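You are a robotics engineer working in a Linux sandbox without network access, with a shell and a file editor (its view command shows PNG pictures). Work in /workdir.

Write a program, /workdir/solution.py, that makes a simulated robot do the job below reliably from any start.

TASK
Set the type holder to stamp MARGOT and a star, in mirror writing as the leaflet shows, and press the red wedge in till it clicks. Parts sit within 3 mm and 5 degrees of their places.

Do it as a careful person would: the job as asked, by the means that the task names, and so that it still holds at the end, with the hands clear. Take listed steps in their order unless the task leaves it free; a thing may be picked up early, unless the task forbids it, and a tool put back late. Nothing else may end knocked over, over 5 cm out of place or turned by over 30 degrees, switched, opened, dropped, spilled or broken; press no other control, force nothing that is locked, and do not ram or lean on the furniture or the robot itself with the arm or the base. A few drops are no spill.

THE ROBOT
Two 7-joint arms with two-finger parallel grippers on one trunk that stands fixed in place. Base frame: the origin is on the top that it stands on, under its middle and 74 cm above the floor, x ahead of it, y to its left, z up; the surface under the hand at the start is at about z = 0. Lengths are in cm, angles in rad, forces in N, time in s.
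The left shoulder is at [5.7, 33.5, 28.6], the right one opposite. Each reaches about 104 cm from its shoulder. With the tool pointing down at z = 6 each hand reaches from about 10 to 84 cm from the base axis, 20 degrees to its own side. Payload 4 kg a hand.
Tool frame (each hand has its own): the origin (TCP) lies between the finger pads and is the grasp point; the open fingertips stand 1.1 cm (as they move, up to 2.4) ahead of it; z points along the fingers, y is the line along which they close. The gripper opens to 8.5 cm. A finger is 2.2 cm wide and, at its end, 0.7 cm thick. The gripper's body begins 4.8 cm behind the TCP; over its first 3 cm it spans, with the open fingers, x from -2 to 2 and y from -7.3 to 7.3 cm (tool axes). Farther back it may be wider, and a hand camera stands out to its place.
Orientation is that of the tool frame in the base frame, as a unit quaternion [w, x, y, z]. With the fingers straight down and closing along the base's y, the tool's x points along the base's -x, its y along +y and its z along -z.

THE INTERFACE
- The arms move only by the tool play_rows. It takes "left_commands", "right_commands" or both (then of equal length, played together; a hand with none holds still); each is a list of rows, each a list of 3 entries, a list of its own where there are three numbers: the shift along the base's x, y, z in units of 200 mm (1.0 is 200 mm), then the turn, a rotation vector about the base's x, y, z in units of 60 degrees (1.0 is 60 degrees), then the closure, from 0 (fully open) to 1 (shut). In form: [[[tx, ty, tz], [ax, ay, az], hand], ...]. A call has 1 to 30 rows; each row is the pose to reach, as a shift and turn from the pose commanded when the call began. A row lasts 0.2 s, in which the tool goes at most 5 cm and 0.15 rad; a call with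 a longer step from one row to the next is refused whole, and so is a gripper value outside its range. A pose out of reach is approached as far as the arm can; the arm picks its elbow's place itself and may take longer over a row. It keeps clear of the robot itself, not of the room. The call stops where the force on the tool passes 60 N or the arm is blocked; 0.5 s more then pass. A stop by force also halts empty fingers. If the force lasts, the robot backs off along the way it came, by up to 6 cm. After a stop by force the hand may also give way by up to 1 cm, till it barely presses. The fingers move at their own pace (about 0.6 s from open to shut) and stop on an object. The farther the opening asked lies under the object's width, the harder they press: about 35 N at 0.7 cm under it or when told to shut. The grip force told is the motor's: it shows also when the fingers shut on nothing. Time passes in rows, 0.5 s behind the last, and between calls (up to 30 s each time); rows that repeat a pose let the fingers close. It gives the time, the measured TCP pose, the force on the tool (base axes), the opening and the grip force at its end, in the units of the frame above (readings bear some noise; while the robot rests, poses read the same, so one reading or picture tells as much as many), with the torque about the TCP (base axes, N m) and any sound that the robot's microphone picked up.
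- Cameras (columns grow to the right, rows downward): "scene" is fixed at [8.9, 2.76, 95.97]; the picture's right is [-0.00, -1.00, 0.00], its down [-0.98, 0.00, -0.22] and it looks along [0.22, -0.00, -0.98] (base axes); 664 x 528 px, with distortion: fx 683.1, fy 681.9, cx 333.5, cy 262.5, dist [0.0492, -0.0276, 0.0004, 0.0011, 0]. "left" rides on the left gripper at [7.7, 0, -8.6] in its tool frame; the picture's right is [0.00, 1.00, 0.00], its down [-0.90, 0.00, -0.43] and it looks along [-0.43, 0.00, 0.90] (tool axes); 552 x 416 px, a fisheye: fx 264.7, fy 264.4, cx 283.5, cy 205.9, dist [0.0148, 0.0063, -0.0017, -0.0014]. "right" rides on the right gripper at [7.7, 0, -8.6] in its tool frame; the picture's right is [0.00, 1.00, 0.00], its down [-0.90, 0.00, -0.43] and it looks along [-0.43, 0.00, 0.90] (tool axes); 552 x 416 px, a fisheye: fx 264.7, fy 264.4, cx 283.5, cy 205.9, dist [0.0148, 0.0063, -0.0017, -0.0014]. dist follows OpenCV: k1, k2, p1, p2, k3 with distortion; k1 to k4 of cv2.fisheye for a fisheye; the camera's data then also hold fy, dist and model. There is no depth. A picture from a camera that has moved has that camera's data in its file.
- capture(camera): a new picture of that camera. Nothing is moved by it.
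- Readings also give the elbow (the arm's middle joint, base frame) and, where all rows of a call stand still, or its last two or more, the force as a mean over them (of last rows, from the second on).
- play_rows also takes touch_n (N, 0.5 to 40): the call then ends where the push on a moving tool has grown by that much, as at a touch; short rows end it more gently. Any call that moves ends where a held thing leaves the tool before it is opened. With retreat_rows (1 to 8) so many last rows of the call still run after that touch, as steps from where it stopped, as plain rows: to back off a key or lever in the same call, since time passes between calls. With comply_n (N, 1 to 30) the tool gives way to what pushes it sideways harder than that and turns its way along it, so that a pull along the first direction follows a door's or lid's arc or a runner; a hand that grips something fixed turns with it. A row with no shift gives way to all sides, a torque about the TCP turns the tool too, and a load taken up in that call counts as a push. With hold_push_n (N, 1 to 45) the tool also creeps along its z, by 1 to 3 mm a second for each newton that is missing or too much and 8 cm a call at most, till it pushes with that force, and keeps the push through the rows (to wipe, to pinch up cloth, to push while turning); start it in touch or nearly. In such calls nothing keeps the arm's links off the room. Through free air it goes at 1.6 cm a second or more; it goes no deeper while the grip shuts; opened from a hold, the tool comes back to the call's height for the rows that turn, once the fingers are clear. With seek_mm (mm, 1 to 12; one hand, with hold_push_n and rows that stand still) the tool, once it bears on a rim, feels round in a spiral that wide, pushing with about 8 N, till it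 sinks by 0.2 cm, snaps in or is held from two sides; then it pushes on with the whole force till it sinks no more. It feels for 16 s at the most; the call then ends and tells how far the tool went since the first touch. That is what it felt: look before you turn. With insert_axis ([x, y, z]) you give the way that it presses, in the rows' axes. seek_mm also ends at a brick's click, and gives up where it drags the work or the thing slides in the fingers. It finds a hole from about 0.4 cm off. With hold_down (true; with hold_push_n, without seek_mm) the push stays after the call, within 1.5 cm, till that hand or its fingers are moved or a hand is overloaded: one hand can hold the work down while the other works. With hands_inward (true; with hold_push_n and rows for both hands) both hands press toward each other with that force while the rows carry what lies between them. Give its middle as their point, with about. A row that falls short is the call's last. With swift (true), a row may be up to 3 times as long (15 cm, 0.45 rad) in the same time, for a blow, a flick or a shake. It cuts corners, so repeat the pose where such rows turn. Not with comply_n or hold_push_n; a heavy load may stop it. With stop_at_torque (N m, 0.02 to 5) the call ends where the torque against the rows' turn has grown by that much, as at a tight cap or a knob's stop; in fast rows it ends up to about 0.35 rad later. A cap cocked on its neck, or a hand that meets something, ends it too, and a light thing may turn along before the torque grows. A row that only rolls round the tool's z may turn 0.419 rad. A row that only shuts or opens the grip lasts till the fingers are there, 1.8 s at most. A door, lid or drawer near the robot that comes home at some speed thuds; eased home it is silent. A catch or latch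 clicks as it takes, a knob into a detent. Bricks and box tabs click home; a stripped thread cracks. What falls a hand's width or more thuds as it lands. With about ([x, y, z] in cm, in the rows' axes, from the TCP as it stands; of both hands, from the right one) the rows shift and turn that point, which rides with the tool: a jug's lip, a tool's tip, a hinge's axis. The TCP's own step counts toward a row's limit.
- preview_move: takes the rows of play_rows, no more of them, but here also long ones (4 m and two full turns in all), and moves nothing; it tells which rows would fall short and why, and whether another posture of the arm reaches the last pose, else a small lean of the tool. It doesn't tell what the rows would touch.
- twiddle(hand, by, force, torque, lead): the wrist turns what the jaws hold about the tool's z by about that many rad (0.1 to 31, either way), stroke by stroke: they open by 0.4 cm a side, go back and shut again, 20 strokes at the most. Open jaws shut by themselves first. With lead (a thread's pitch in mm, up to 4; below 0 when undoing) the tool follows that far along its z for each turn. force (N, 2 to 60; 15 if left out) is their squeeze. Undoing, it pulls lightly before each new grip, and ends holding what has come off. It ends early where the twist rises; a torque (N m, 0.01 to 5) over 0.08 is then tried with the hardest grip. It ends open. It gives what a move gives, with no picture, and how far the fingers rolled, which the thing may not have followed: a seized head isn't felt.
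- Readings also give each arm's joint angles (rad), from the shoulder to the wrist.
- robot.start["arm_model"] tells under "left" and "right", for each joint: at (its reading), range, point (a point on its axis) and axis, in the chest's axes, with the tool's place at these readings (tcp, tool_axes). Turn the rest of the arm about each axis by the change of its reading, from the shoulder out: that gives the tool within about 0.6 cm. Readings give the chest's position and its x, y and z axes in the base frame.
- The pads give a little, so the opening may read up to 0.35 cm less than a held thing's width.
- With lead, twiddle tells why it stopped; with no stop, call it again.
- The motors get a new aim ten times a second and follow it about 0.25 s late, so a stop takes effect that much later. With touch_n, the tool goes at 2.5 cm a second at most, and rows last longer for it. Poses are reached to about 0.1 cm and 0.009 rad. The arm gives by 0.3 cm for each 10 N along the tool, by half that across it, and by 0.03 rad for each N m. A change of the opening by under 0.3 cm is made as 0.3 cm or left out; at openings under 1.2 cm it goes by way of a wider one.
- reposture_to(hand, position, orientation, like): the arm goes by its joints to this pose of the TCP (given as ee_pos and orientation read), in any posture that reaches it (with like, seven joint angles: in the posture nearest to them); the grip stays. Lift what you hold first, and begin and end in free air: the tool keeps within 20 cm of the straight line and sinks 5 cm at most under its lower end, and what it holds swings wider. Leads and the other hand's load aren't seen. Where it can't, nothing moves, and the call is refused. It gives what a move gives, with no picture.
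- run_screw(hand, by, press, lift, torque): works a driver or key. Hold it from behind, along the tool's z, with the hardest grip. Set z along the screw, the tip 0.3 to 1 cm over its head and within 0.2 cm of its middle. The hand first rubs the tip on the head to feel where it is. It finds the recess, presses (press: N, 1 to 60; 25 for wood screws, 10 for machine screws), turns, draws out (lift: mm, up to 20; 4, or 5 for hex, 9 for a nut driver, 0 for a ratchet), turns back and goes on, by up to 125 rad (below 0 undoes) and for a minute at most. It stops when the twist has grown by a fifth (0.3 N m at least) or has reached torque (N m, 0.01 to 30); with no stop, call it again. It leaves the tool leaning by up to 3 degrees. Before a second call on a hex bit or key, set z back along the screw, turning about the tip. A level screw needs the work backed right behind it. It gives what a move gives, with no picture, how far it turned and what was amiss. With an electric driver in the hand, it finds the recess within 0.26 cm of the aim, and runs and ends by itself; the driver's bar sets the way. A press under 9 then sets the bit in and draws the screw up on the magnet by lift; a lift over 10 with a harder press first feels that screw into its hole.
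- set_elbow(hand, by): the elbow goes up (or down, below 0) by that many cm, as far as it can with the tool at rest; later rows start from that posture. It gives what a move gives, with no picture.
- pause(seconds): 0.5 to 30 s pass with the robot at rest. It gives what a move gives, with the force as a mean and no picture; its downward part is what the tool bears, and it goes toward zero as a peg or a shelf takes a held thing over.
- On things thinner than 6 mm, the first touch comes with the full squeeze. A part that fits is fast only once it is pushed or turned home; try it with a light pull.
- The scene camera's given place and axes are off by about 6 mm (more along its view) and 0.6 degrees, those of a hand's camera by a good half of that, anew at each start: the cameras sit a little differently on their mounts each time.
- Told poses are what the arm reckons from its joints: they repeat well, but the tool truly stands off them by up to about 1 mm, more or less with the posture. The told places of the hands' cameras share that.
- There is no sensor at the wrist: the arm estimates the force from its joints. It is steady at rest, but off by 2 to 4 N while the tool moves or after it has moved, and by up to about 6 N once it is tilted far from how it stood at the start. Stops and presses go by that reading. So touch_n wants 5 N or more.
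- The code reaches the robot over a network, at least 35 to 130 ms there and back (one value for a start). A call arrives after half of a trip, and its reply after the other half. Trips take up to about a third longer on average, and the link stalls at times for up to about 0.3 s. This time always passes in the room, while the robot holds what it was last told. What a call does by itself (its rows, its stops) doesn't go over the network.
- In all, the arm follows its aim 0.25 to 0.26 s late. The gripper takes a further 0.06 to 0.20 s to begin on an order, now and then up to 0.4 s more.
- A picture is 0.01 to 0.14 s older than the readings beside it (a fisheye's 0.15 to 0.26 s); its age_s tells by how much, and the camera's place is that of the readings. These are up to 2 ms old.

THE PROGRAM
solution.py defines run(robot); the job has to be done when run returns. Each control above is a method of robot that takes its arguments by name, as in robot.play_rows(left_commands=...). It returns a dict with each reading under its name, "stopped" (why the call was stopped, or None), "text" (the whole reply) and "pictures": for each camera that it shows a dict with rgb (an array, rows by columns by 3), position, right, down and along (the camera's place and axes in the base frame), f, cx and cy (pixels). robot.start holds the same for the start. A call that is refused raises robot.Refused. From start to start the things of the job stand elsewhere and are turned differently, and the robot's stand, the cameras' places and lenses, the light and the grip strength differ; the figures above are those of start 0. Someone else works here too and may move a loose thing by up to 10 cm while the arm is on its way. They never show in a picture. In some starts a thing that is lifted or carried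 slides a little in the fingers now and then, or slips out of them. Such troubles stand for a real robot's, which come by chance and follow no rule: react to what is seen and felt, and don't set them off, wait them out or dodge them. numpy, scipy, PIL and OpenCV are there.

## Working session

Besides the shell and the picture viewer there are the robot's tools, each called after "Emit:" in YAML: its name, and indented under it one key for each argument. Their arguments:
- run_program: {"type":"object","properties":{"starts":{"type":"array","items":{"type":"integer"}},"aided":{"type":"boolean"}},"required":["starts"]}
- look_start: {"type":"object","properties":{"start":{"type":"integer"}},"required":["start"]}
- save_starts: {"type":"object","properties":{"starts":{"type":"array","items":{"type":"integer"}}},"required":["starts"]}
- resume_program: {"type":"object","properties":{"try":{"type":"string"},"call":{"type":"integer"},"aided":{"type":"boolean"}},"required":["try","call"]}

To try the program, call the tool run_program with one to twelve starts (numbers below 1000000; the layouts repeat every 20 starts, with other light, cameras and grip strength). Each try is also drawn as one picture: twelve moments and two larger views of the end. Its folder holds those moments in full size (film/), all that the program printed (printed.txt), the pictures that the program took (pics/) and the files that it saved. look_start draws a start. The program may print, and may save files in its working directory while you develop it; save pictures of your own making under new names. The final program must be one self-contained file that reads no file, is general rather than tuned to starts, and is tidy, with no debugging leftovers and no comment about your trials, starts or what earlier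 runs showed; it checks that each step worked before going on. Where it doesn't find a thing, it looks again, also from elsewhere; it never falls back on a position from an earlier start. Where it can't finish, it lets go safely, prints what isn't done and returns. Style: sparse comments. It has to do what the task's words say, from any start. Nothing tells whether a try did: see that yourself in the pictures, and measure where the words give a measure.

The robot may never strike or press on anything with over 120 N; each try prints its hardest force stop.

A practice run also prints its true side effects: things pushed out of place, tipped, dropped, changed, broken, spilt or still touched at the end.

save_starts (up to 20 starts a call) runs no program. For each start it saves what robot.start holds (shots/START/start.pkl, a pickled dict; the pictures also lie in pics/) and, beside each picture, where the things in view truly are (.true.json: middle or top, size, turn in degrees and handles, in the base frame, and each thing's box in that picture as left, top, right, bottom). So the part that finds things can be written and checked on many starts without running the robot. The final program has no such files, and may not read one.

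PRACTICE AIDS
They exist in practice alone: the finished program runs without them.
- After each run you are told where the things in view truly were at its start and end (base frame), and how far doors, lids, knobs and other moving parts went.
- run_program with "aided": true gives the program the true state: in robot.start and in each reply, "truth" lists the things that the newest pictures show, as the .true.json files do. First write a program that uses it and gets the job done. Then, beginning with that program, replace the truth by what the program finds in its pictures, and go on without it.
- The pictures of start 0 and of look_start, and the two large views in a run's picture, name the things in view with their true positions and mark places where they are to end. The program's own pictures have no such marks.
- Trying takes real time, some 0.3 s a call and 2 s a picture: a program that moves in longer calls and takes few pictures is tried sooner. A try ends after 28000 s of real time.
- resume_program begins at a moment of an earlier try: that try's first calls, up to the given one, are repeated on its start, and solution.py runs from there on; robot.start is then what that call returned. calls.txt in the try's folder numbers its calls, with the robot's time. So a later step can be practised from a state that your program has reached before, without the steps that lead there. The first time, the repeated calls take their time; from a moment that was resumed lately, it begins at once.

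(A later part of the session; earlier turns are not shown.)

Emit:
run_program:
  starts: [184,189,173,183,179,191,186,174,185,190]
  aided: true

```text
start 184: the program ran to its end; ended at 849 s after 452 calls; force stops 0; side effects: none; picture: runs/022_start184/film.png
truly, at the start (base frame, cm): type holder middle [23.0, -16.9, 1.0], turned 97.0 degrees; blank spacer middle [34.2, -4.8, 1.1], turned -162.0 degrees; star type middle [26.7, -39.1, 1.3], turned -163.0 degrees; letter t type middle [5.0, -12.9, 1.3], turned -83.0 degrees; letter o type middle [17.4, -50.2, 1.3], turned -75.0 degrees; letter g type middle [19.0, 20.0, 1.3], turned -166.0 degrees; letter r type middle [12.0, -3.9, 1.3], turned -177.0 degrees; letter a type middle [16.9, -39.3, 1.3], turned -179.0 degrees; letter m type middle [44.1, 3.8, 1.3], turned -125.0 degrees; blank spacer middle [22.5, 2.0, 1.1], turned 8.0 degrees; locking wedge middle [4.1, -21.9, 0.7], turned 53.0 degrees; name stamp leaflet middle [48.6, -26.6, 13.3], turned -88.0 degrees; letter k type middle [16.0, 11.5, 1.3], turned -90.0 degrees; letter l type middle [33.0, -30.5, 1.3], turned -90.0 degrees; brown leather ring middle [33.0, 32.9, 0.5], turned -90.0 degrees
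truly, at the end (base frame, cm): type holder middle [23.0, -16.9, 1.0], turned 97.0 degrees; blank spacer middle [21.7, -5.3, 1.9], turned -84.0 degrees; star type middle [23.2, -18.0, 2.1], turned 97.0 degrees; letter t type middle [23.0, -16.2, 2.1], turned 97.0 degrees; letter o type middle [22.8, -14.4, 2.1], turned 97.0 degrees; letter g type middle [22.5, -12.5, 2.1], turned 97.0 degrees; letter r type middle [22.3, -10.9, 2.1], turned 96.0 degrees; letter a type middle [22.2, -9.1, 2.1], turned 96.0 degrees; letter m type middle [21.9, -7.1, 2.1], turned 96.0 degrees; blank spacer middle [23.3, -19.7, 1.9], turned -83.0 degrees; locking wedge middle [21.5, -3.9, 1.9], turned 97.0 degrees; name stamp leaflet middle [48.6, -26.6, 13.3], turned -88.0 degrees; black leather ring middle [25.5, 39.7, 0.5], turned -90.0 degrees; cream leather ring middle [25.5, 32.9, 0.5], turned -90.0 degrees; letter l type middle [33.0, -30.5, 1.3], turned -90.0 degrees; black leather ring middle [33.0, 39.7, 0.5], turned -90.0 degrees
DROP star tilted at [ 31.4 -24.4  10.6]
star: the part has slipped
star: there is no free way
DROP O over holder [6.8 0.  8.9] at [ 22.6 -13.5   8.9]
O: the part has slipped
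DROP G tilted at [18.8 20.5 11.6]
G: the part has slipped
The row is set and the wedge has clicked.
clock 849 calls 452 pics 71 real 1552

start 189: the program ran to its end; ended at 1206 s after 626 calls; force stops 0; side effects: none; picture: runs/022_start189/film.png
truly, at the start (base frame, cm): type holder middle [45.2, -35.1, 1.0], turned 17.0 degrees; blank spacer middle [26.2, 7.1, 1.1], turned -112.0 degrees; star type middle [23.5, -3.3, 1.3], turned 111.0 degrees; letter t type middle [25.5, -8.2, 1.3], turned 6.0 degrees; letter o type middle [38.5, -14.4, 1.3], turned 140.0 degrees; letter g type middle [34.4, -6.1, 1.3], turned 0.0 degrees; letter r type middle [24.4, 17.1, 1.3], turned 82.0 degrees; letter a type middle [30.4, -1.2, 1.3], turned -83.0 degrees; letter m type middle [37.0, 1.5, 1.3], turned -24.0 degrees; blank spacer middle [41.5, -5.5, 1.1], turned 94.0 degrees; locking wedge middle [42.2, 10.0, 0.7], turned 146.0 degrees; name stamp leaflet middle [56.5, -1.8, 13.3], turned -87.0 degrees; letter l type middle [43.0, -20.5, 1.3], turned -90.0 degrees; letter k type middle [26.0, 21.5, 1.3], turned -90.0 degrees
truly, at the end (base frame, cm): type holder middle [45.2, -35.1, 1.0], turned 17.0 degrees; blank spacer middle [26.2, 7.1, 1.1], turned -112.0 degrees; star type middle [44.2, -35.4, 2.1], turned 17.0 degrees; letter t type middle [46.0, -34.9, 2.1], turned 17.0 degrees; letter o type middle [47.6, -34.4, 2.1], turned 17.0 degrees; letter g type middle [49.5, -33.8, 2.1], turned 17.0 degrees; letter r type middle [12.3, 29.2, 0.8], turned 76.0 degrees; letter a type middle [30.4, -1.2, 1.3], turned -83.0 degrees; letter m type middle [37.0, 1.5, 1.3], turned -24.0 degrees; blank spacer middle [42.6, -35.9, 1.9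], turned 17.0 degrees; locking wedge middle [42.2, 10.0, 0.7], turned 146.0 degrees; brown leather ring middle [28.0, 42.9, 0.5], turned -90.0 degrees; cream leather ring middle [35.5, 42.9, 0.5], turned -90.0 degrees
DROP R tilted at [25.9 17.  11.1]
R: the part has slipped
R: the part has slipped
R: the part has slipped
R: the part has slipped
R: the part has slipped
R: the part has slipped
R: the R is not to be found
R: the R is not to be found
R: the R is not to be found
R: the R is not to be found
R: the R is not to be found
R: the R is not to be found
Not set: R, A, M, spacer, wedge (the R could not be set).
clock 1206 calls 626 pics 214 real 2273

start 173: the program ran to its end; ended at 540 s after 316 calls; force stops 0; side effects: none; picture: runs/022_start173/film.png
truly, at the start (base frame, cm): type holder middle [34.6, -0.6, 1.0], turned 86.0 degrees; blank spacer middle [22.3, 10.0, 1.1], turned -173.0 degrees; star type middle [28.0, -0.1, 1.3], turned -180.0 degrees; letter t type middle [28.3, 16.1, 1.3], turned -15.0 degrees; letter o type middle [33.8, -24.8, 1.3], turned -34.0 degrees; letter g type middle [27.4, -8.7, 1.3], turned -2.0 degrees; letter r type middle [21.3, -6.6, 1.3], turned -157.0 degrees; letter a type middle [41.0, 2.7, 1.3], turned 35.0 degrees; letter m type middle [52.4, 17.2, 1.3], turned -129.0 degrees; blank spacer middle [41.4, -3.4, 1.1], turned -156.0 degrees; locking wedge middle [12.5, 3.1, 0.7], turned -94.0 degrees; name stamp leaflet middle [59.1, -15.1, 13.3], turned -96.0 degrees; letter l type middle [43.0, -20.5, 1.3], turned -90.0 degrees; letter k type middle [26.0, 21.5, 1.3], turned -90.0 degrees; brown leather ring middle [43.0, 42.9, 0.5], turned -90.0 degrees; cream leather ring middle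 [35.5, 42.9, 0.5], turned -90.0 degrees
truly, at the end (base frame, cm): type holder middle [34.6, -0.6, 1.0], turned 86.0 degrees; blank spacer middle [34.4, -3.4, 1.9], turned -94.0 degrees; star type middle [34.5, -1.7, 2.1], turned 86.0 degrees; letter t type middle [34.7, 0.1, 2.1], turned 86.0 degrees; letter o type middle [34.8, 1.9, 2.1], turned -94.0 degrees; letter g type middle [34.9, 3.8, 2.1], turned 86.0 degrees; letter r type middle [35.0, 5.4, 2.1], turned 86.0 degrees; letter a type middle [35.1, 7.2, 2.1], turned 86.0 degrees; letter m type middle [35.3, 9.3, 2.1], turned 86.0 degrees; blank spacer middle [35.4, 11.1, 1.9], turned -94.0 degrees; locking wedge middle [35.5, 12.5, 1.9], turned -94.0 degrees; brown leather ring middle [28.0, 42.9, 0.5], turned -90.0 degrees; cream leather ring middle [35.5, 42.9, 0.5], turned -90.0 degrees
DROP spacer tilted at [42.2 -2.3 10.6]
spacer: the part has slipped
O: stopped in row 3 (left hand): the held thing left the tool; the commanded pose is now the measured one
G: stopped in row 3 (left hand): the held thing left the tool; the commanded pose is now the measured one
M: stopped in row 3 (right hand): the held thing left the tool; the commanded pose is now the measured one
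wedge: there is no room for the grasp
DROP wedge tilted at [19.3  2.1 10.6]
wedge: the part has slipped
The row is set and the wedge has clicked.
clock 540 calls 316 pics 57 real 1051

start 183: the program ran to its end; ended at 491 s after 273 calls; force stops 0; side effects: none; picture: runs/022_start183/film.png
truly, at the start (base frame, cm): type holder middle [29.8, -7.8, 1.0], turned 82.0 degrees; blank spacer middle [25.1, 10.1, 1.1], turned -178.0 degrees; star type middle [26.5, -31.6, 1.3], turned -61.0 degrees; letter t type middle [53.7, 12.9, 1.3], turned -35.0 degrees; letter o type middle [21.4, -21.0, 1.3], turned -167.0 degrees; letter g type middle [17.3, 8.4, 1.3], turned 146.0 degrees; letter r type middle [15.1, -15.0, 1.3], turned -68.0 degrees; letter a type middle [46.3, -43.5, 1.3], turned 40.0 degrees; letter m type middle [41.2, 23.7, 1.3], turned 168.0 degrees; blank spacer middle [23.2, -5.1, 1.1], turned -154.0 degrees; locking wedge middle [17.3, -30.6, 0.7], turned 53.0 degrees; name stamp leaflet middle [57.5, -13.2, 13.3], turned -88.0 degrees; letter l type middle [43.0, -25.5, 1.3], turned -90.0 degrees; letter k type middle [26.0, 16.5, 1.3], turned -90.0 degrees
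truly, at the end (base frame, cm): type holder middle [29.8, -7.8, 1.0], turned 82.0 degrees; blank spacer middle [31.4, 3.8, 1.9], turned 82.0 degrees; star type middle [29.7, -8.8, 2.1], turned 82.0 degrees; letter t type middle [30.0, -7.0, 2.1], turned 82.0 degrees; letter o type middle [30.2, -5.3, 2.1], turned -98.0 degrees; letter g type middle [30.5, -3.4, 2.1], turned 82.0 degrees; letter r type middle [30.7, -1.7, 2.1], turned 82.0 degrees; letter a type middle [30.9, 0.0, 2.1], turned 82.0 degrees; letter m type middle [31.2, 2.1, 2.1], turned 82.0 degrees; blank spacer middle [29.5, -10.5, 1.9], turned -98.0 degrees; locking wedge middle [31.6, 5.3, 1.9], turned 83.0 degrees; brown leather ring middle [28.0, 37.9, 0.5], turned -90.0 degrees; brown leather ring middle [28.0, 44.7, 0.5], turned -90.0 degrees; cream leather ring middle [35.5, 37.9, 0.5], turned -90.0 degrees; black leather ring middle [35.5, 44.7, 0.5], turned -90.0 degrees
R: the jaws found 1.44 cm instead of 2.20
The row is set and the wedge has clicked.
clock 491 calls 273 pics 47 real 948

start 179: the program ran to its end; ended at 266 s after 129 calls; force stops 0; side effects: none; picture: runs/022_start179/film.png
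truly, at the start (base frame, cm): type holder middle [13.9, -9.7, 1.0], turned 1.0 degrees; blank spacer middle [34.8, -4.7, 1.1], turned 38.0 degrees; star type middle [40.7, -27.6, 1.3], turned 34.0 degrees; letter t type middle [41.6, 14.6, 1.3], turned -28.0 degrees; letter o type middle [24.8, 1.0, 1.3], turned -4.0 degrees; letter g type middle [38.8, 25.3, 1.3], turned 94.0 degrees; letter r type middle [39.3, 5.5, 1.3], turned -65.0 degrees; letter a type middle [29.8, 1.0, 1.3], turned 71.0 degrees; letter m type middle [35.8, -9.7, 1.3], turned 161.0 degrees; blank spacer middle [41.6, -10.0, 1.1], turned 64.0 degrees; locking wedge middle [28.2, -21.5, 0.7], turned 16.0 degrees; name stamp leaflet middle [56.0, -0.2, 13.3], turned -90.0 degrees; letter l type middle [38.0, -15.5, 1.3], turned -90.0 degrees
truly, at the end (base frame, cm): type holder middle [13.9, -9.7, 1.0], turned 1.0 degrees; blank spacer middle [34.8, -4.7, 1.1], turned 38.0 degrees; star type middle [40.7, -27.6, 1.3], turned 34.0 degrees; letter t type middle [41.6, 14.6, 1.3], turned -28.0 degrees; letter o type middle [24.8, 1.0, 1.3], turned -4.0 degrees; letter g type middle [38.8, 25.3, 1.3], turned 94.0 degrees; letter r type middle [39.3, 5.5, 1.3], turned -65.0 degrees; letter a type middle [29.8, 1.0, 1.3], turned 71.0 degrees; letter m type middle [35.8, -9.7, 1.3], turned 161.0 degrees; blank spacer middle [41.6, -10.0, 1.1], turned 64.0 degrees; locking wedge middle [28.2, -21.5, 0.7], turned 16.0 degrees; letter k type middle [21.0, 26.5, 1.3], turned -90.0 degrees; cream leather ring middle [30.5, 47.9, 0.5], turned -90.0 degrees
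spacer: the holder is out of reach
spacer: the holder is out of reach
spacer: the holder is out of reach
spacer: the holder is out of reach
spacer: the holder is out of reach
spacer: the holder is out of reach
spacer: the holder is out of reach
spacer: the holder is out of reach
spacer: the holder is out of reach
spacer: the holder is out of reach
spacer: the holder is out of reach
spacer: the holder is out of reach
Not set: spacer, star, T, O, G, R, A, M, spacer, wedge (the spacer could not be set).
clock 266 calls 129 pics 57 real 560

start 191: the program ran to its end; ended at 785 s after 448 calls; force stops 0; side effects: none; picture: runs/022_start191/film.png
truly, at the start (base frame, cm): type holder middle [21.5, 3.3, 1.0], turned 135.0 degrees; blank spacer middle [31.0, 24.7, 1.1], turned -113.0 degrees; star type middle [24.0, -25.5, 1.3], turned 104.0 degrees; letter t type middle [24.6, 20.5, 1.3], turned 90.0 degrees; letter o type middle [34.0, -23.9, 1.3], turned -152.0 degrees; letter g type middle [4.2, 7.2, 1.3], turned 150.0 degrees; letter r type middle [23.7, 32.0, 1.3], turned -117.0 degrees; letter a type middle [38.5, -11.3, 1.3], turned 102.0 degrees; letter m type middle [36.8, 20.9, 1.3], turned 177.0 degrees; blank spacer middle [15.3, -22.8, 1.1], turned 119.0 degrees; locking wedge middle [40.6, 10.3, 0.7], turned 150.0 degrees; letter l type middle [38.0, -15.5, 1.3], turned -90.0 degrees; name stamp leaflet middle [55.8, 2.1, 13.3], turned -89.0 degrees; letter k type middle [21.0, 26.5, 1.3], turned -90.0 degrees; brown leather ring middle [38.0, 47.9, 0.5], turned -90.0 degrees; cream leather ring middle [30.5, 47.9, 0.5], turned -90.0 degrees
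truly, at the end (base frame, cm): type holder middle [21.5, 3.3, 1.0], turned 135.0 degrees; blank spacer middle [13.3, 11.6, 1.9], turned -45.0 degrees; star type middle [22.2, 2.6, 2.1], turned 135.0 degrees; letter t type middle [20.9, 3.9, 2.1], turned 135.0 degrees; letter o type middle [19.7, 5.1, 2.1], turned -45.0 degrees; letter g type middle [18.4, 6.5, 2.1], turned 135.0 degrees; letter r type middle [17.2, 7.6, 2.1], turned 135.0 degrees; letter a type middle [16.0, 8.9, 2.1], turned 135.0 degrees; letter m type middle [14.5, 10.4, 2.1], turned 135.0 degrees; blank spacer middle [23.4, 1.4, 1.9], turned 135.0 degrees; locking wedge middle [12.2, 12.7, 1.9], turned -46.0 degrees; letter k type middle [21.0, 26.5, 1.3], turned -90.0 degrees; cream leather ring middle [30.5, 47.9, 0.5], turned -90.0 degrees
DROP spacer tilted at [29.8 23.9 11.9]
spacer: the part has slipped
DROP O tilted at [ 34.4 -24.   11.5]
O: the part has slipped
G: there is no room for the grasp
DROP M over holder [14.   0.   8.9] at [13.9 10.9  8.8]
M: the part has slipped
DROP wedge over holder [10.3  0.1  8.9] at [16.5  8.2  8.8]
wedge: the part has slipped
The row is set and the wedge has clicked.
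clock 785 calls 448 pics 80 real 1547

start 186: the program ran to its end; ended at 2932 s after 1484 calls; force stops 0; side effects: none; picture: runs/022_start186/film.png
truly, at the start (base frame, cm): type holder middle [19.0, -10.9, 1.0], turned 4.0 degrees; blank spacer middle [19.1, 4.2, 1.1], turned -130.0 degrees; star type middle [18.3, -33.4, 1.3], turned -5.0 degrees; letter t type middle [25.4, 6.0, 1.3], turned -8.0 degrees; letter o type middle [10.0, -4.8, 1.3], turned -53.0 degrees; letter g type middle [16.4, -0.7, 1.3], turned 74.0 degrees; letter r type middle [15.8, 11.2, 1.3], turned 107.0 degrees; letter a type middle [28.5, -19.2, 1.3], turned 52.0 degrees; letter m type middle [24.1, -2.3, 1.3], turned -93.0 degrees; blank spacer middle [9.9, -22.0, 1.1], turned -21.0 degrees; locking wedge middle [23.6, 11.4, 0.7], turned -33.0 degrees; name stamp leaflet middle [45.8, -9.5, 13.3], turned -92.0 degrees; letter l type middle [28.0, -25.5, 1.3], turned -90.0 degrees; letter k type middle [11.0, 16.5, 1.3], turned -90.0 degrees
truly, at the end (base frame, cm): type holder middle [19.0, -10.9, 1.0], turned 4.0 degrees; blank spacer middle [16.2, -11.1, 1.9], turned -176.0 degrees; star type middle [17.9, -10.9, 2.1], turned 4.0 degrees; letter t type middle [19.8, -10.8, 2.1], turned 5.0 degrees; letter o type middle [6.0, -0.4, 1.0], turned 7.0 degrees; letter g type middle [16.4, -0.7, 1.3], turned 74.0 degrees; letter r type middle [15.8, 11.2, 1.3], turned 107.0 degrees; letter a type middle [28.5, -19.2, 1.3], turned 52.0 degrees; letter m type middle [24.1, -2.3, 1.3], turned -93.0 degrees; blank spacer middle [9.9, -22.0, 1.1], turned -21.0 degrees; locking wedge middle [23.6, 11.4, 0.7], turned -33.0 degrees; brown leather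 ring middle [28.0, 37.9, 0.5], turned -90.0 degrees; cream leather ring middle [20.5, 37.9, 0.5], turned -90.0 degrees; black leather ring middle [28.0, 44.7, 0.5], turned -90.0 degrees; letter l type middle [28.0, -25.5, 1.3], turned -90.0 degrees; black leather ring middle [20.5, 44.7, 0.5], turned -90.0 degrees
DROP spacer tilted at [21.7  6.3 11.8]
spacer: the part has slipped
DROP O tilted at [10.1 -2.8 11.3]
O: the part has slipped
O: the O is not to be found
O: the O is not to be found
O: the O is not to be found
O: the O is not to be found
O: the O is not to be found
O: the O is not to be found
O: the O is not to be found
O: the O is not to be found
O: the O is not to be found
O: the O is not to be found
O: the O is not to be found
Not set: O, G, R, A, M, spacer, wedge (the O could not be set).
clock 2932 calls 1484 pics 290 real 4168

start 174: the program ran to its end; ended at 1171 s after 582 calls; force stops 0; side effects: none; picture: runs/022_start174/film.png
truly, at the start (base frame, cm): type holder middle [26.1, -0.9, 1.0], turned -90.0 degrees; blank spacer middle [21.2, 4.6, 1.1], turned 13.0 degrees; star type middle [14.0, -2.1, 1.3], turned 13.0 degrees; letter t type middle [36.5, 24.9, 1.3], turned 71.0 degrees; letter o type middle [6.4, -13.0, 1.3], turned -93.0 degrees; letter g type middle [8.3, 0.7, 1.3], turned 173.0 degrees; letter r type middle [28.2, 27.5, 1.3], turned -163.0 degrees; letter a type middle [20.6, -16.2, 1.3], turned 30.0 degrees; letter m type middle [33.9, -8.7, 1.3], turned -55.0 degrees; blank spacer middle [7.5, -18.0, 1.1], turned -69.0 degrees; locking wedge middle [20.7, -1.7, 0.7], turned 90.0 degrees; name stamp leaflet middle [48.8, 0.7, 13.3], turned -94.0 degrees; letter l type middle [33.0,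 -15.5, 1.3], turned -90.0 degrees; letter k type middle [16.0, 26.5, 1.3], turned -90.0 degrees
truly, at the end (base frame, cm): type holder middle [26.1, -0.9, 1.0], turned -90.0 degrees; blank spacer middle [26.1, 1.8, 1.9], turned 90.0 degrees; star type middle [26.1, 0.1, 2.1], turned -90.0 degrees; letter t type middle [26.1, -1.7, 2.1], turned -90.0 degrees; letter o type middle [26.1, -3.4, 2.1], turned -90.0 degrees; letter g type middle [26.1, -5.3, 2.1], turned -90.0 degrees; letter r type middle [26.1, -7.0, 2.1], turned -90.0 degrees; letter a type middle [26.0, -8.8, 2.1], turned -90.0 degrees; letter m type middle [26.1, -10.9, 2.1], turned -90.0 degrees; blank spacer middle [26.1, -12.6, 1.9], turned -90.0 degrees; locking wedge middle [26.0, -14.1, 1.9], turned 90.0 degrees; cream leather ring middle [25.5, 47.9, 0.5], turned -90.0 degrees
DROP star tilted at [15.  -3.1 11.9]
star: the part has slipped
star: the fingers met something
DROP T over holder [ 5.4 -0.9  8.9] at [25.4 -2.9  8.9]
T: the part has slipped
O: there is no room for the grasp
O: there is no room for the grasp
O: there is no room for the grasp
O: there is no room for the grasp
O: there is no room for the grasp
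O: there is no room for the grasp
O: there is no room for the grasp
O: there is no room for the grasp
O: there is no room for the grasp
DROP A tilted at [ 18.3 -15.5   9.6]
A: the part has slipped
DROP spacer over holder [12.7 -0.   8.9] at [ 26.2 -10.4   9. ]
spacer: the part has slipped
spacer: the spacer is out of reach
DROP wedge tilted at [21.4 -1.9  9.2]
wedge: the part has slipped
The row is set and the wedge has clicked.
clock 1171 calls 582 pics 111 real 2136

start 185: the program ran to its end; ended at 1641 s after 1037 calls; force stops 0; side effects: none; picture: runs/022_start185/film.png
truly, at the start (base frame, cm): type holder middle [30.0, -4.2, 1.0], turned -90.0 degrees; blank spacer middle [38.8, -6.8, 1.1], turned -145.0 degrees; star type middle [30.8, -36.4, 1.3], turned 77.0 degrees; letter t type middle [19.2, 0.1, 1.3], turned 119.0 degrees; letter o type middle [24.0, -1.1, 1.3], turned -113.0 degrees; letter g type middle [17.7, -7.1, 1.3], turned 157.0 degrees; letter r type middle [38.8, 5.6, 1.3], turned 72.0 degrees; letter a type middle [13.2, -24.6, 1.3], turned 12.0 degrees; letter m type middle [29.7, 21.3, 1.3], turned -107.0 degrees; blank spacer middle [6.2, -14.4, 1.1], turned 140.0 degrees; locking wedge middle [35.5, -17.8, 0.7], turned 8.0 degrees; name stamp leaflet middle [55.5, -5.9, 13.3], turned -88.0 degrees; letter l type middle [38.0, -25.5, 1.3], turned -90.0 degrees; letter k type middle [21.0, 16.5, 1.3], turned -90.0 degrees; brown leather ring middle [38.0, 37.9, 0.5], turned -90.0 degrees; cream leather ring middle [30.5, 37.9, 0.5], turned -90.0 degrees
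truly, at the end (base frame, cm): type holder middle [30.2, -4.2, 1.0], turned -90.0 degrees; blank spacer middle [30.4, -17.4, 1.9], turned -90.0 degrees; star type middle [30.2, -3.1, 2.1], turned -90.0 degrees; letter t type middle [30.2, -4.9, 2.1], turned -90.0 degrees; letter o type middle [30.2, -6.7, 2.1], turned -90.0 degrees; letter g type middle [30.1, -8.6, 2.1], turned -90.0 degrees; letter r type middle [30.2, -10.3, 2.1], turned -90.0 degrees; letter a type middle [30.2, -12.0, 2.1], turned -90.0 degrees; letter m type middle [30.1, -14.1, 2.1], turned -90.0 degrees; blank spacer middle [30.2, -1.4, 1.9], turned -90.0 degrees; locking wedge middle [19.2, -10.4, 1.1], turned 46.0 degrees; cream leather ring middle [30.5, 37.9, 0.5], turned -90.0 degrees; brown leather ring middle [23.0, 37.9, 0.5], turned -90.0 degrees; black leather ring middle [30.5, 44.7, 0.5], turned -90.0 degrees; brown leather ring middle [23.0, 44.7, 0.5], turned -90.0 degrees; brown leather ring middle [38.0, 37.9, 0.5], turned -90.0 degrees
DROP spacer tilted at [40.4 -8.6 11.8]
spacer: the part has slipped
spacer: the jaws found 1.40 cm instead of 2.20
star: there is no room for the grasp
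star: there is no room for the grasp
star: there is no room for the grasp
spacer: the spacer is out of reach
spacer: the spacer is out of reach
spacer: the spacer is not to be found
DROP wedge tilted at [ 18.4 -10.8   9.1]
wedge: the part has slipped
wedge: the wedge does not go into the holder
wedge: the wedge does not go into the holder
wedge: the wedge does not go into the holder
wedge: the wedge does not go into the holder
wedge: the wedge does not go into the holder
wedge: the wedge does not go into the holder
wedge: the wedge does not go into the holder
wedge: the wedge does not go into the holder
wedge: the wedge does not go into the holder
wedge: the wedge does not go into the holder
wedge: there is no room for the grasp
Not set: wedge (the wedge could not be set).
clock 1641 calls 1037 pics 188 real 3105

start 190: the program ran to its end; ended at 1343 s after 863 calls; force stops 0; side effects: none; picture: runs/022_start190/film.png
truly, at the start (base frame, cm): type holder middle [34.2, -6.6, 1.0], turned -113.0 degrees; blank spacer middle [49.7, 6.3, 1.1], turned 113.0 degrees; star type middle [42.3, -44.1, 1.3], turned 113.0 degrees; letter t type middle [20.0, -26.2, 1.3], turned -11.0 degrees; letter o type middle [37.1, -41.0, 1.3], turned -36.0 degrees; letter g type middle [13.8, -7.6, 1.3], turned 34.0 degrees; letter r type middle [34.6, -29.0, 1.3], turned 180.0 degrees; letter a type middle [45.6, -13.2, 1.3], turned 156.0 degrees; letter m type middle [21.4, 7.6, 1.3], turned -69.0 degrees; blank spacer middle [46.9, 1.5, 1.1], turned 136.0 degrees; locking wedge middle [21.9, 1.8, 0.7], turned 122.0 degrees; letter l type middle [43.0, -30.5, 1.3], turned -90.0 degrees; name stamp leaflet middle [60.1, -17.9, 13.3], turned -91.0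 degrees; letter k type middle [26.0, 11.5, 1.3], turned -90.0 degrees
truly, at the end (base frame, cm): type holder middle [34.1, -6.6, 1.0], turned -113.0 degrees; blank spacer middle [29.5, -17.5, 1.9], turned 67.0 degrees; star type middle [34.5, -5.6, 2.1], turned -113.0 degrees; letter t type middle [33.8, -7.3, 2.1], turned -113.0 degrees; letter o type middle [33.1, -8.9, 2.1], turned 67.0 degrees; letter g type middle [32.4, -10.7, 2.1], turned -113.0 degrees; letter r type middle [31.8, -12.2, 2.1], turned -113.0 degrees; letter a type middle [31.1, -13.8, 2.1], turned -113.0 degrees; letter m type middle [30.2, -15.8, 2.1], turned -113.0 degrees; blank spacer middle [35.2, -4.1, 1.9], turned 67.0 degrees; locking wedge middle [29.0, -18.7, 1.9], turned 67.0 degrees; brown leather ring middle [28.0, 39.7, 0.5], turned -90.0 degrees; brown leather ring middle [28.0, 32.9, 0.5], turned -90.0 degrees; black leather ring middle [35.5, 39.7, 0.5], turned -90.0 degrees; cream leather ring middle [35.5, 32.9, 0.5], turned -90.0 degrees; cream leather ring middle [28.0, 46.5, 0.5], turned -90.0 degrees
star: the jaws found 1.37 cm instead of 2.20
DROP M tilted at [21.2  8.  11.4]
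M: the part has slipped
wedge: there is no room for the grasp
wedge: the wedge does not go into the holder
DROP wedge tilted at [23.2  3.4 11.2]
wedge: the part has slipped
wedge: the wedge does not go into the holder
wedge: the wedge does not go into the holder
wedge: the wedge does not go into the holder
wedge: the wedge does not go into the holder
wedge: the wedge does not go into the holder
The row is set and the wedge has clicked.
clock 1343 calls 863 pics 132 real 2848
```

```bash
cd /workdir/runs; ls 022_start179 | head; cut -c1-220 022_start179/trace.txt | head -50
```

```text
calls.txt
film
film.png
log.pkl
pics
printed.txt
solution.py
trace.txt
  8s [0-4] p0 get_bearings -> None  T G M R L spacer star spacer wedge missing {'A', 'O', 'holder'} 
  10s [4-5] p0 park right -> None  
  12s [4-7] p1 look_from [26 10] 34 -> left  
      [8] reposture_to left stop=None heard=None at [26.98, 37.02, 44.0] F [-0.5, 0.4, -0.6] open 3.36 
  18s [7-9] p1 park left -> None  
  29s [7-12] p2 look_from [ 11 -10] 34 -> right  
  29s [4-12] p2 search . -> None  T G M R L spacer star spacer wedge A O K missing set() 
  29s [12-12] p2 choose spacer@[34.36 -5.2   1.1 ]/39 r10.90 0 !! the holder is out of reach
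spacer: the holder is out of reach
  34s [12-14] p3 look_from [ 18.83 -10.02   0.  ] 27 -> right  
  37s [14-16] p4 look_from [25.53 -4.01  0.  ] 32 -> right  
  37s [12-16] p4 search . -> None  T G M R L spacer star spacer wedge A O K missing set() 
  37s [16-16] p4 choose spacer@[34.76 -4.9   1.1 ]/37 r9.74 0 !! the holder is out of reach
spacer: the holder is out of reach
  40s [16-18] p5 look_from [19.11 -9.89  0.  ] 27 -> right  
  44s [18-20] p6 look_from [25.77 -3.84  0.  ] 32 -> right  
  48s [20-22] p7 look_from [11 26] 34 -> right  
      [23] reposture_to right stop=None heard=None at [47.41, -33.5, 25.41] F [0.4, 0.2, -2.5] open 3.36 
  56s [22-25] p8 look_from [ 42 -28] 34 -> right  
  60s [25-27] p9 look_from [42 26] 34 -> right  
      [28] reposture_to right stop=None heard=None at [35.44, -16.63, 39.92] F [-1.2, 0.2, -2.3] open 3.36 
      [29] reposture_to right stop=None heard=None at [16.43, -33.43, 25.39] F [1.0, -1.5, -2.4] open 3.36 
  69s [27-31] p10 look_from [ 11 -28] 34 -> right  
  74s [31-33] p11 look_from [ 11 -10] 34 -> right  
  74s [16-33] p11 search . -> None  T G M R L spacer star spacer wedge A O K missing set() cpu 8.4
  74s [33-33] p11 choose spacer@[34.75 -4.93  1.1 ]/40 r9.45 0 !! the holder is out of reach
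spacer: the holder is out of reach
  77s [33-35] p12 look_from [19.03 -9.81  0.  ] 27 -> right  
  80s [35-37] p13 look_from [25.74 -3.81  0.  ] 32 -> right  
  84s [37-39] p14 look_from [ 11 -28] 34 -> right  
      [40] reposture_to right stop=None heard=None at [19.92, 17.13, 41.07] F [-2.6, -0.2, -1.3] open 3.36 
      [41] reposture_to right stop=None heard=None at [16.39, 20.52, 25.39] F [0.6, 0.6, -2.2] open 3.36 
  94s [39-43] p15 look_from [11 26] 34 -> right  
      [44] reposture_to right stop=None heard=None at [16.35, -15.53, 25.37] F [-0.2, 0.4, -1.4] open 3.36 
  99s [43-46] p16 look_from [ 11 -10] 34 -> right  
  99s [33-46] p16 search . -> None  T G M R L spacer star spacer wedge A O K missing set() cpu 6.4
  99s [46-46] p16 choose spacer@[34.77 -4.85  1.1 ]/38 r10.03 0 !! the holder is out of reach
spacer: the holder is out of reach
  102s [46-48] p17 look_from [19.01 -9.83  0.  ] 27 -> right  
  105s [48-50] p18 look_from [25.72 -3.83  0.  ] 32 -> right  
  109s [50-52] p19 look_from [ 11 -28] 34 -> right  
  115s [52-54] p20 look_from [11 26] 34 -> right  
  119s [54-56] p21 look_from [ 11 -10] 34 -> right  
  119s [46-56] p21 search . -> None  T G M R L spacer star spacer wedge A O K missing set() cpu 5.8
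  119s [56-56] p21 choose spacer@[34.78 -4.84  1.1 ]/39 r9.91 0 !! the holder is out of reach
spacer: the holder is out of reach
  122s [56-58] p22 look_from [19.01 -9.8   0.  ] 27 -> right  
  125s [58-60] p23 look_from [25.73 -3.81  0.  ] 32 -> right  
  129s [60-62] p24 look_from [ 11 -28] 34 -> right  
  135s [62-64] p25 look_from [11 26] 34 -> right  
```

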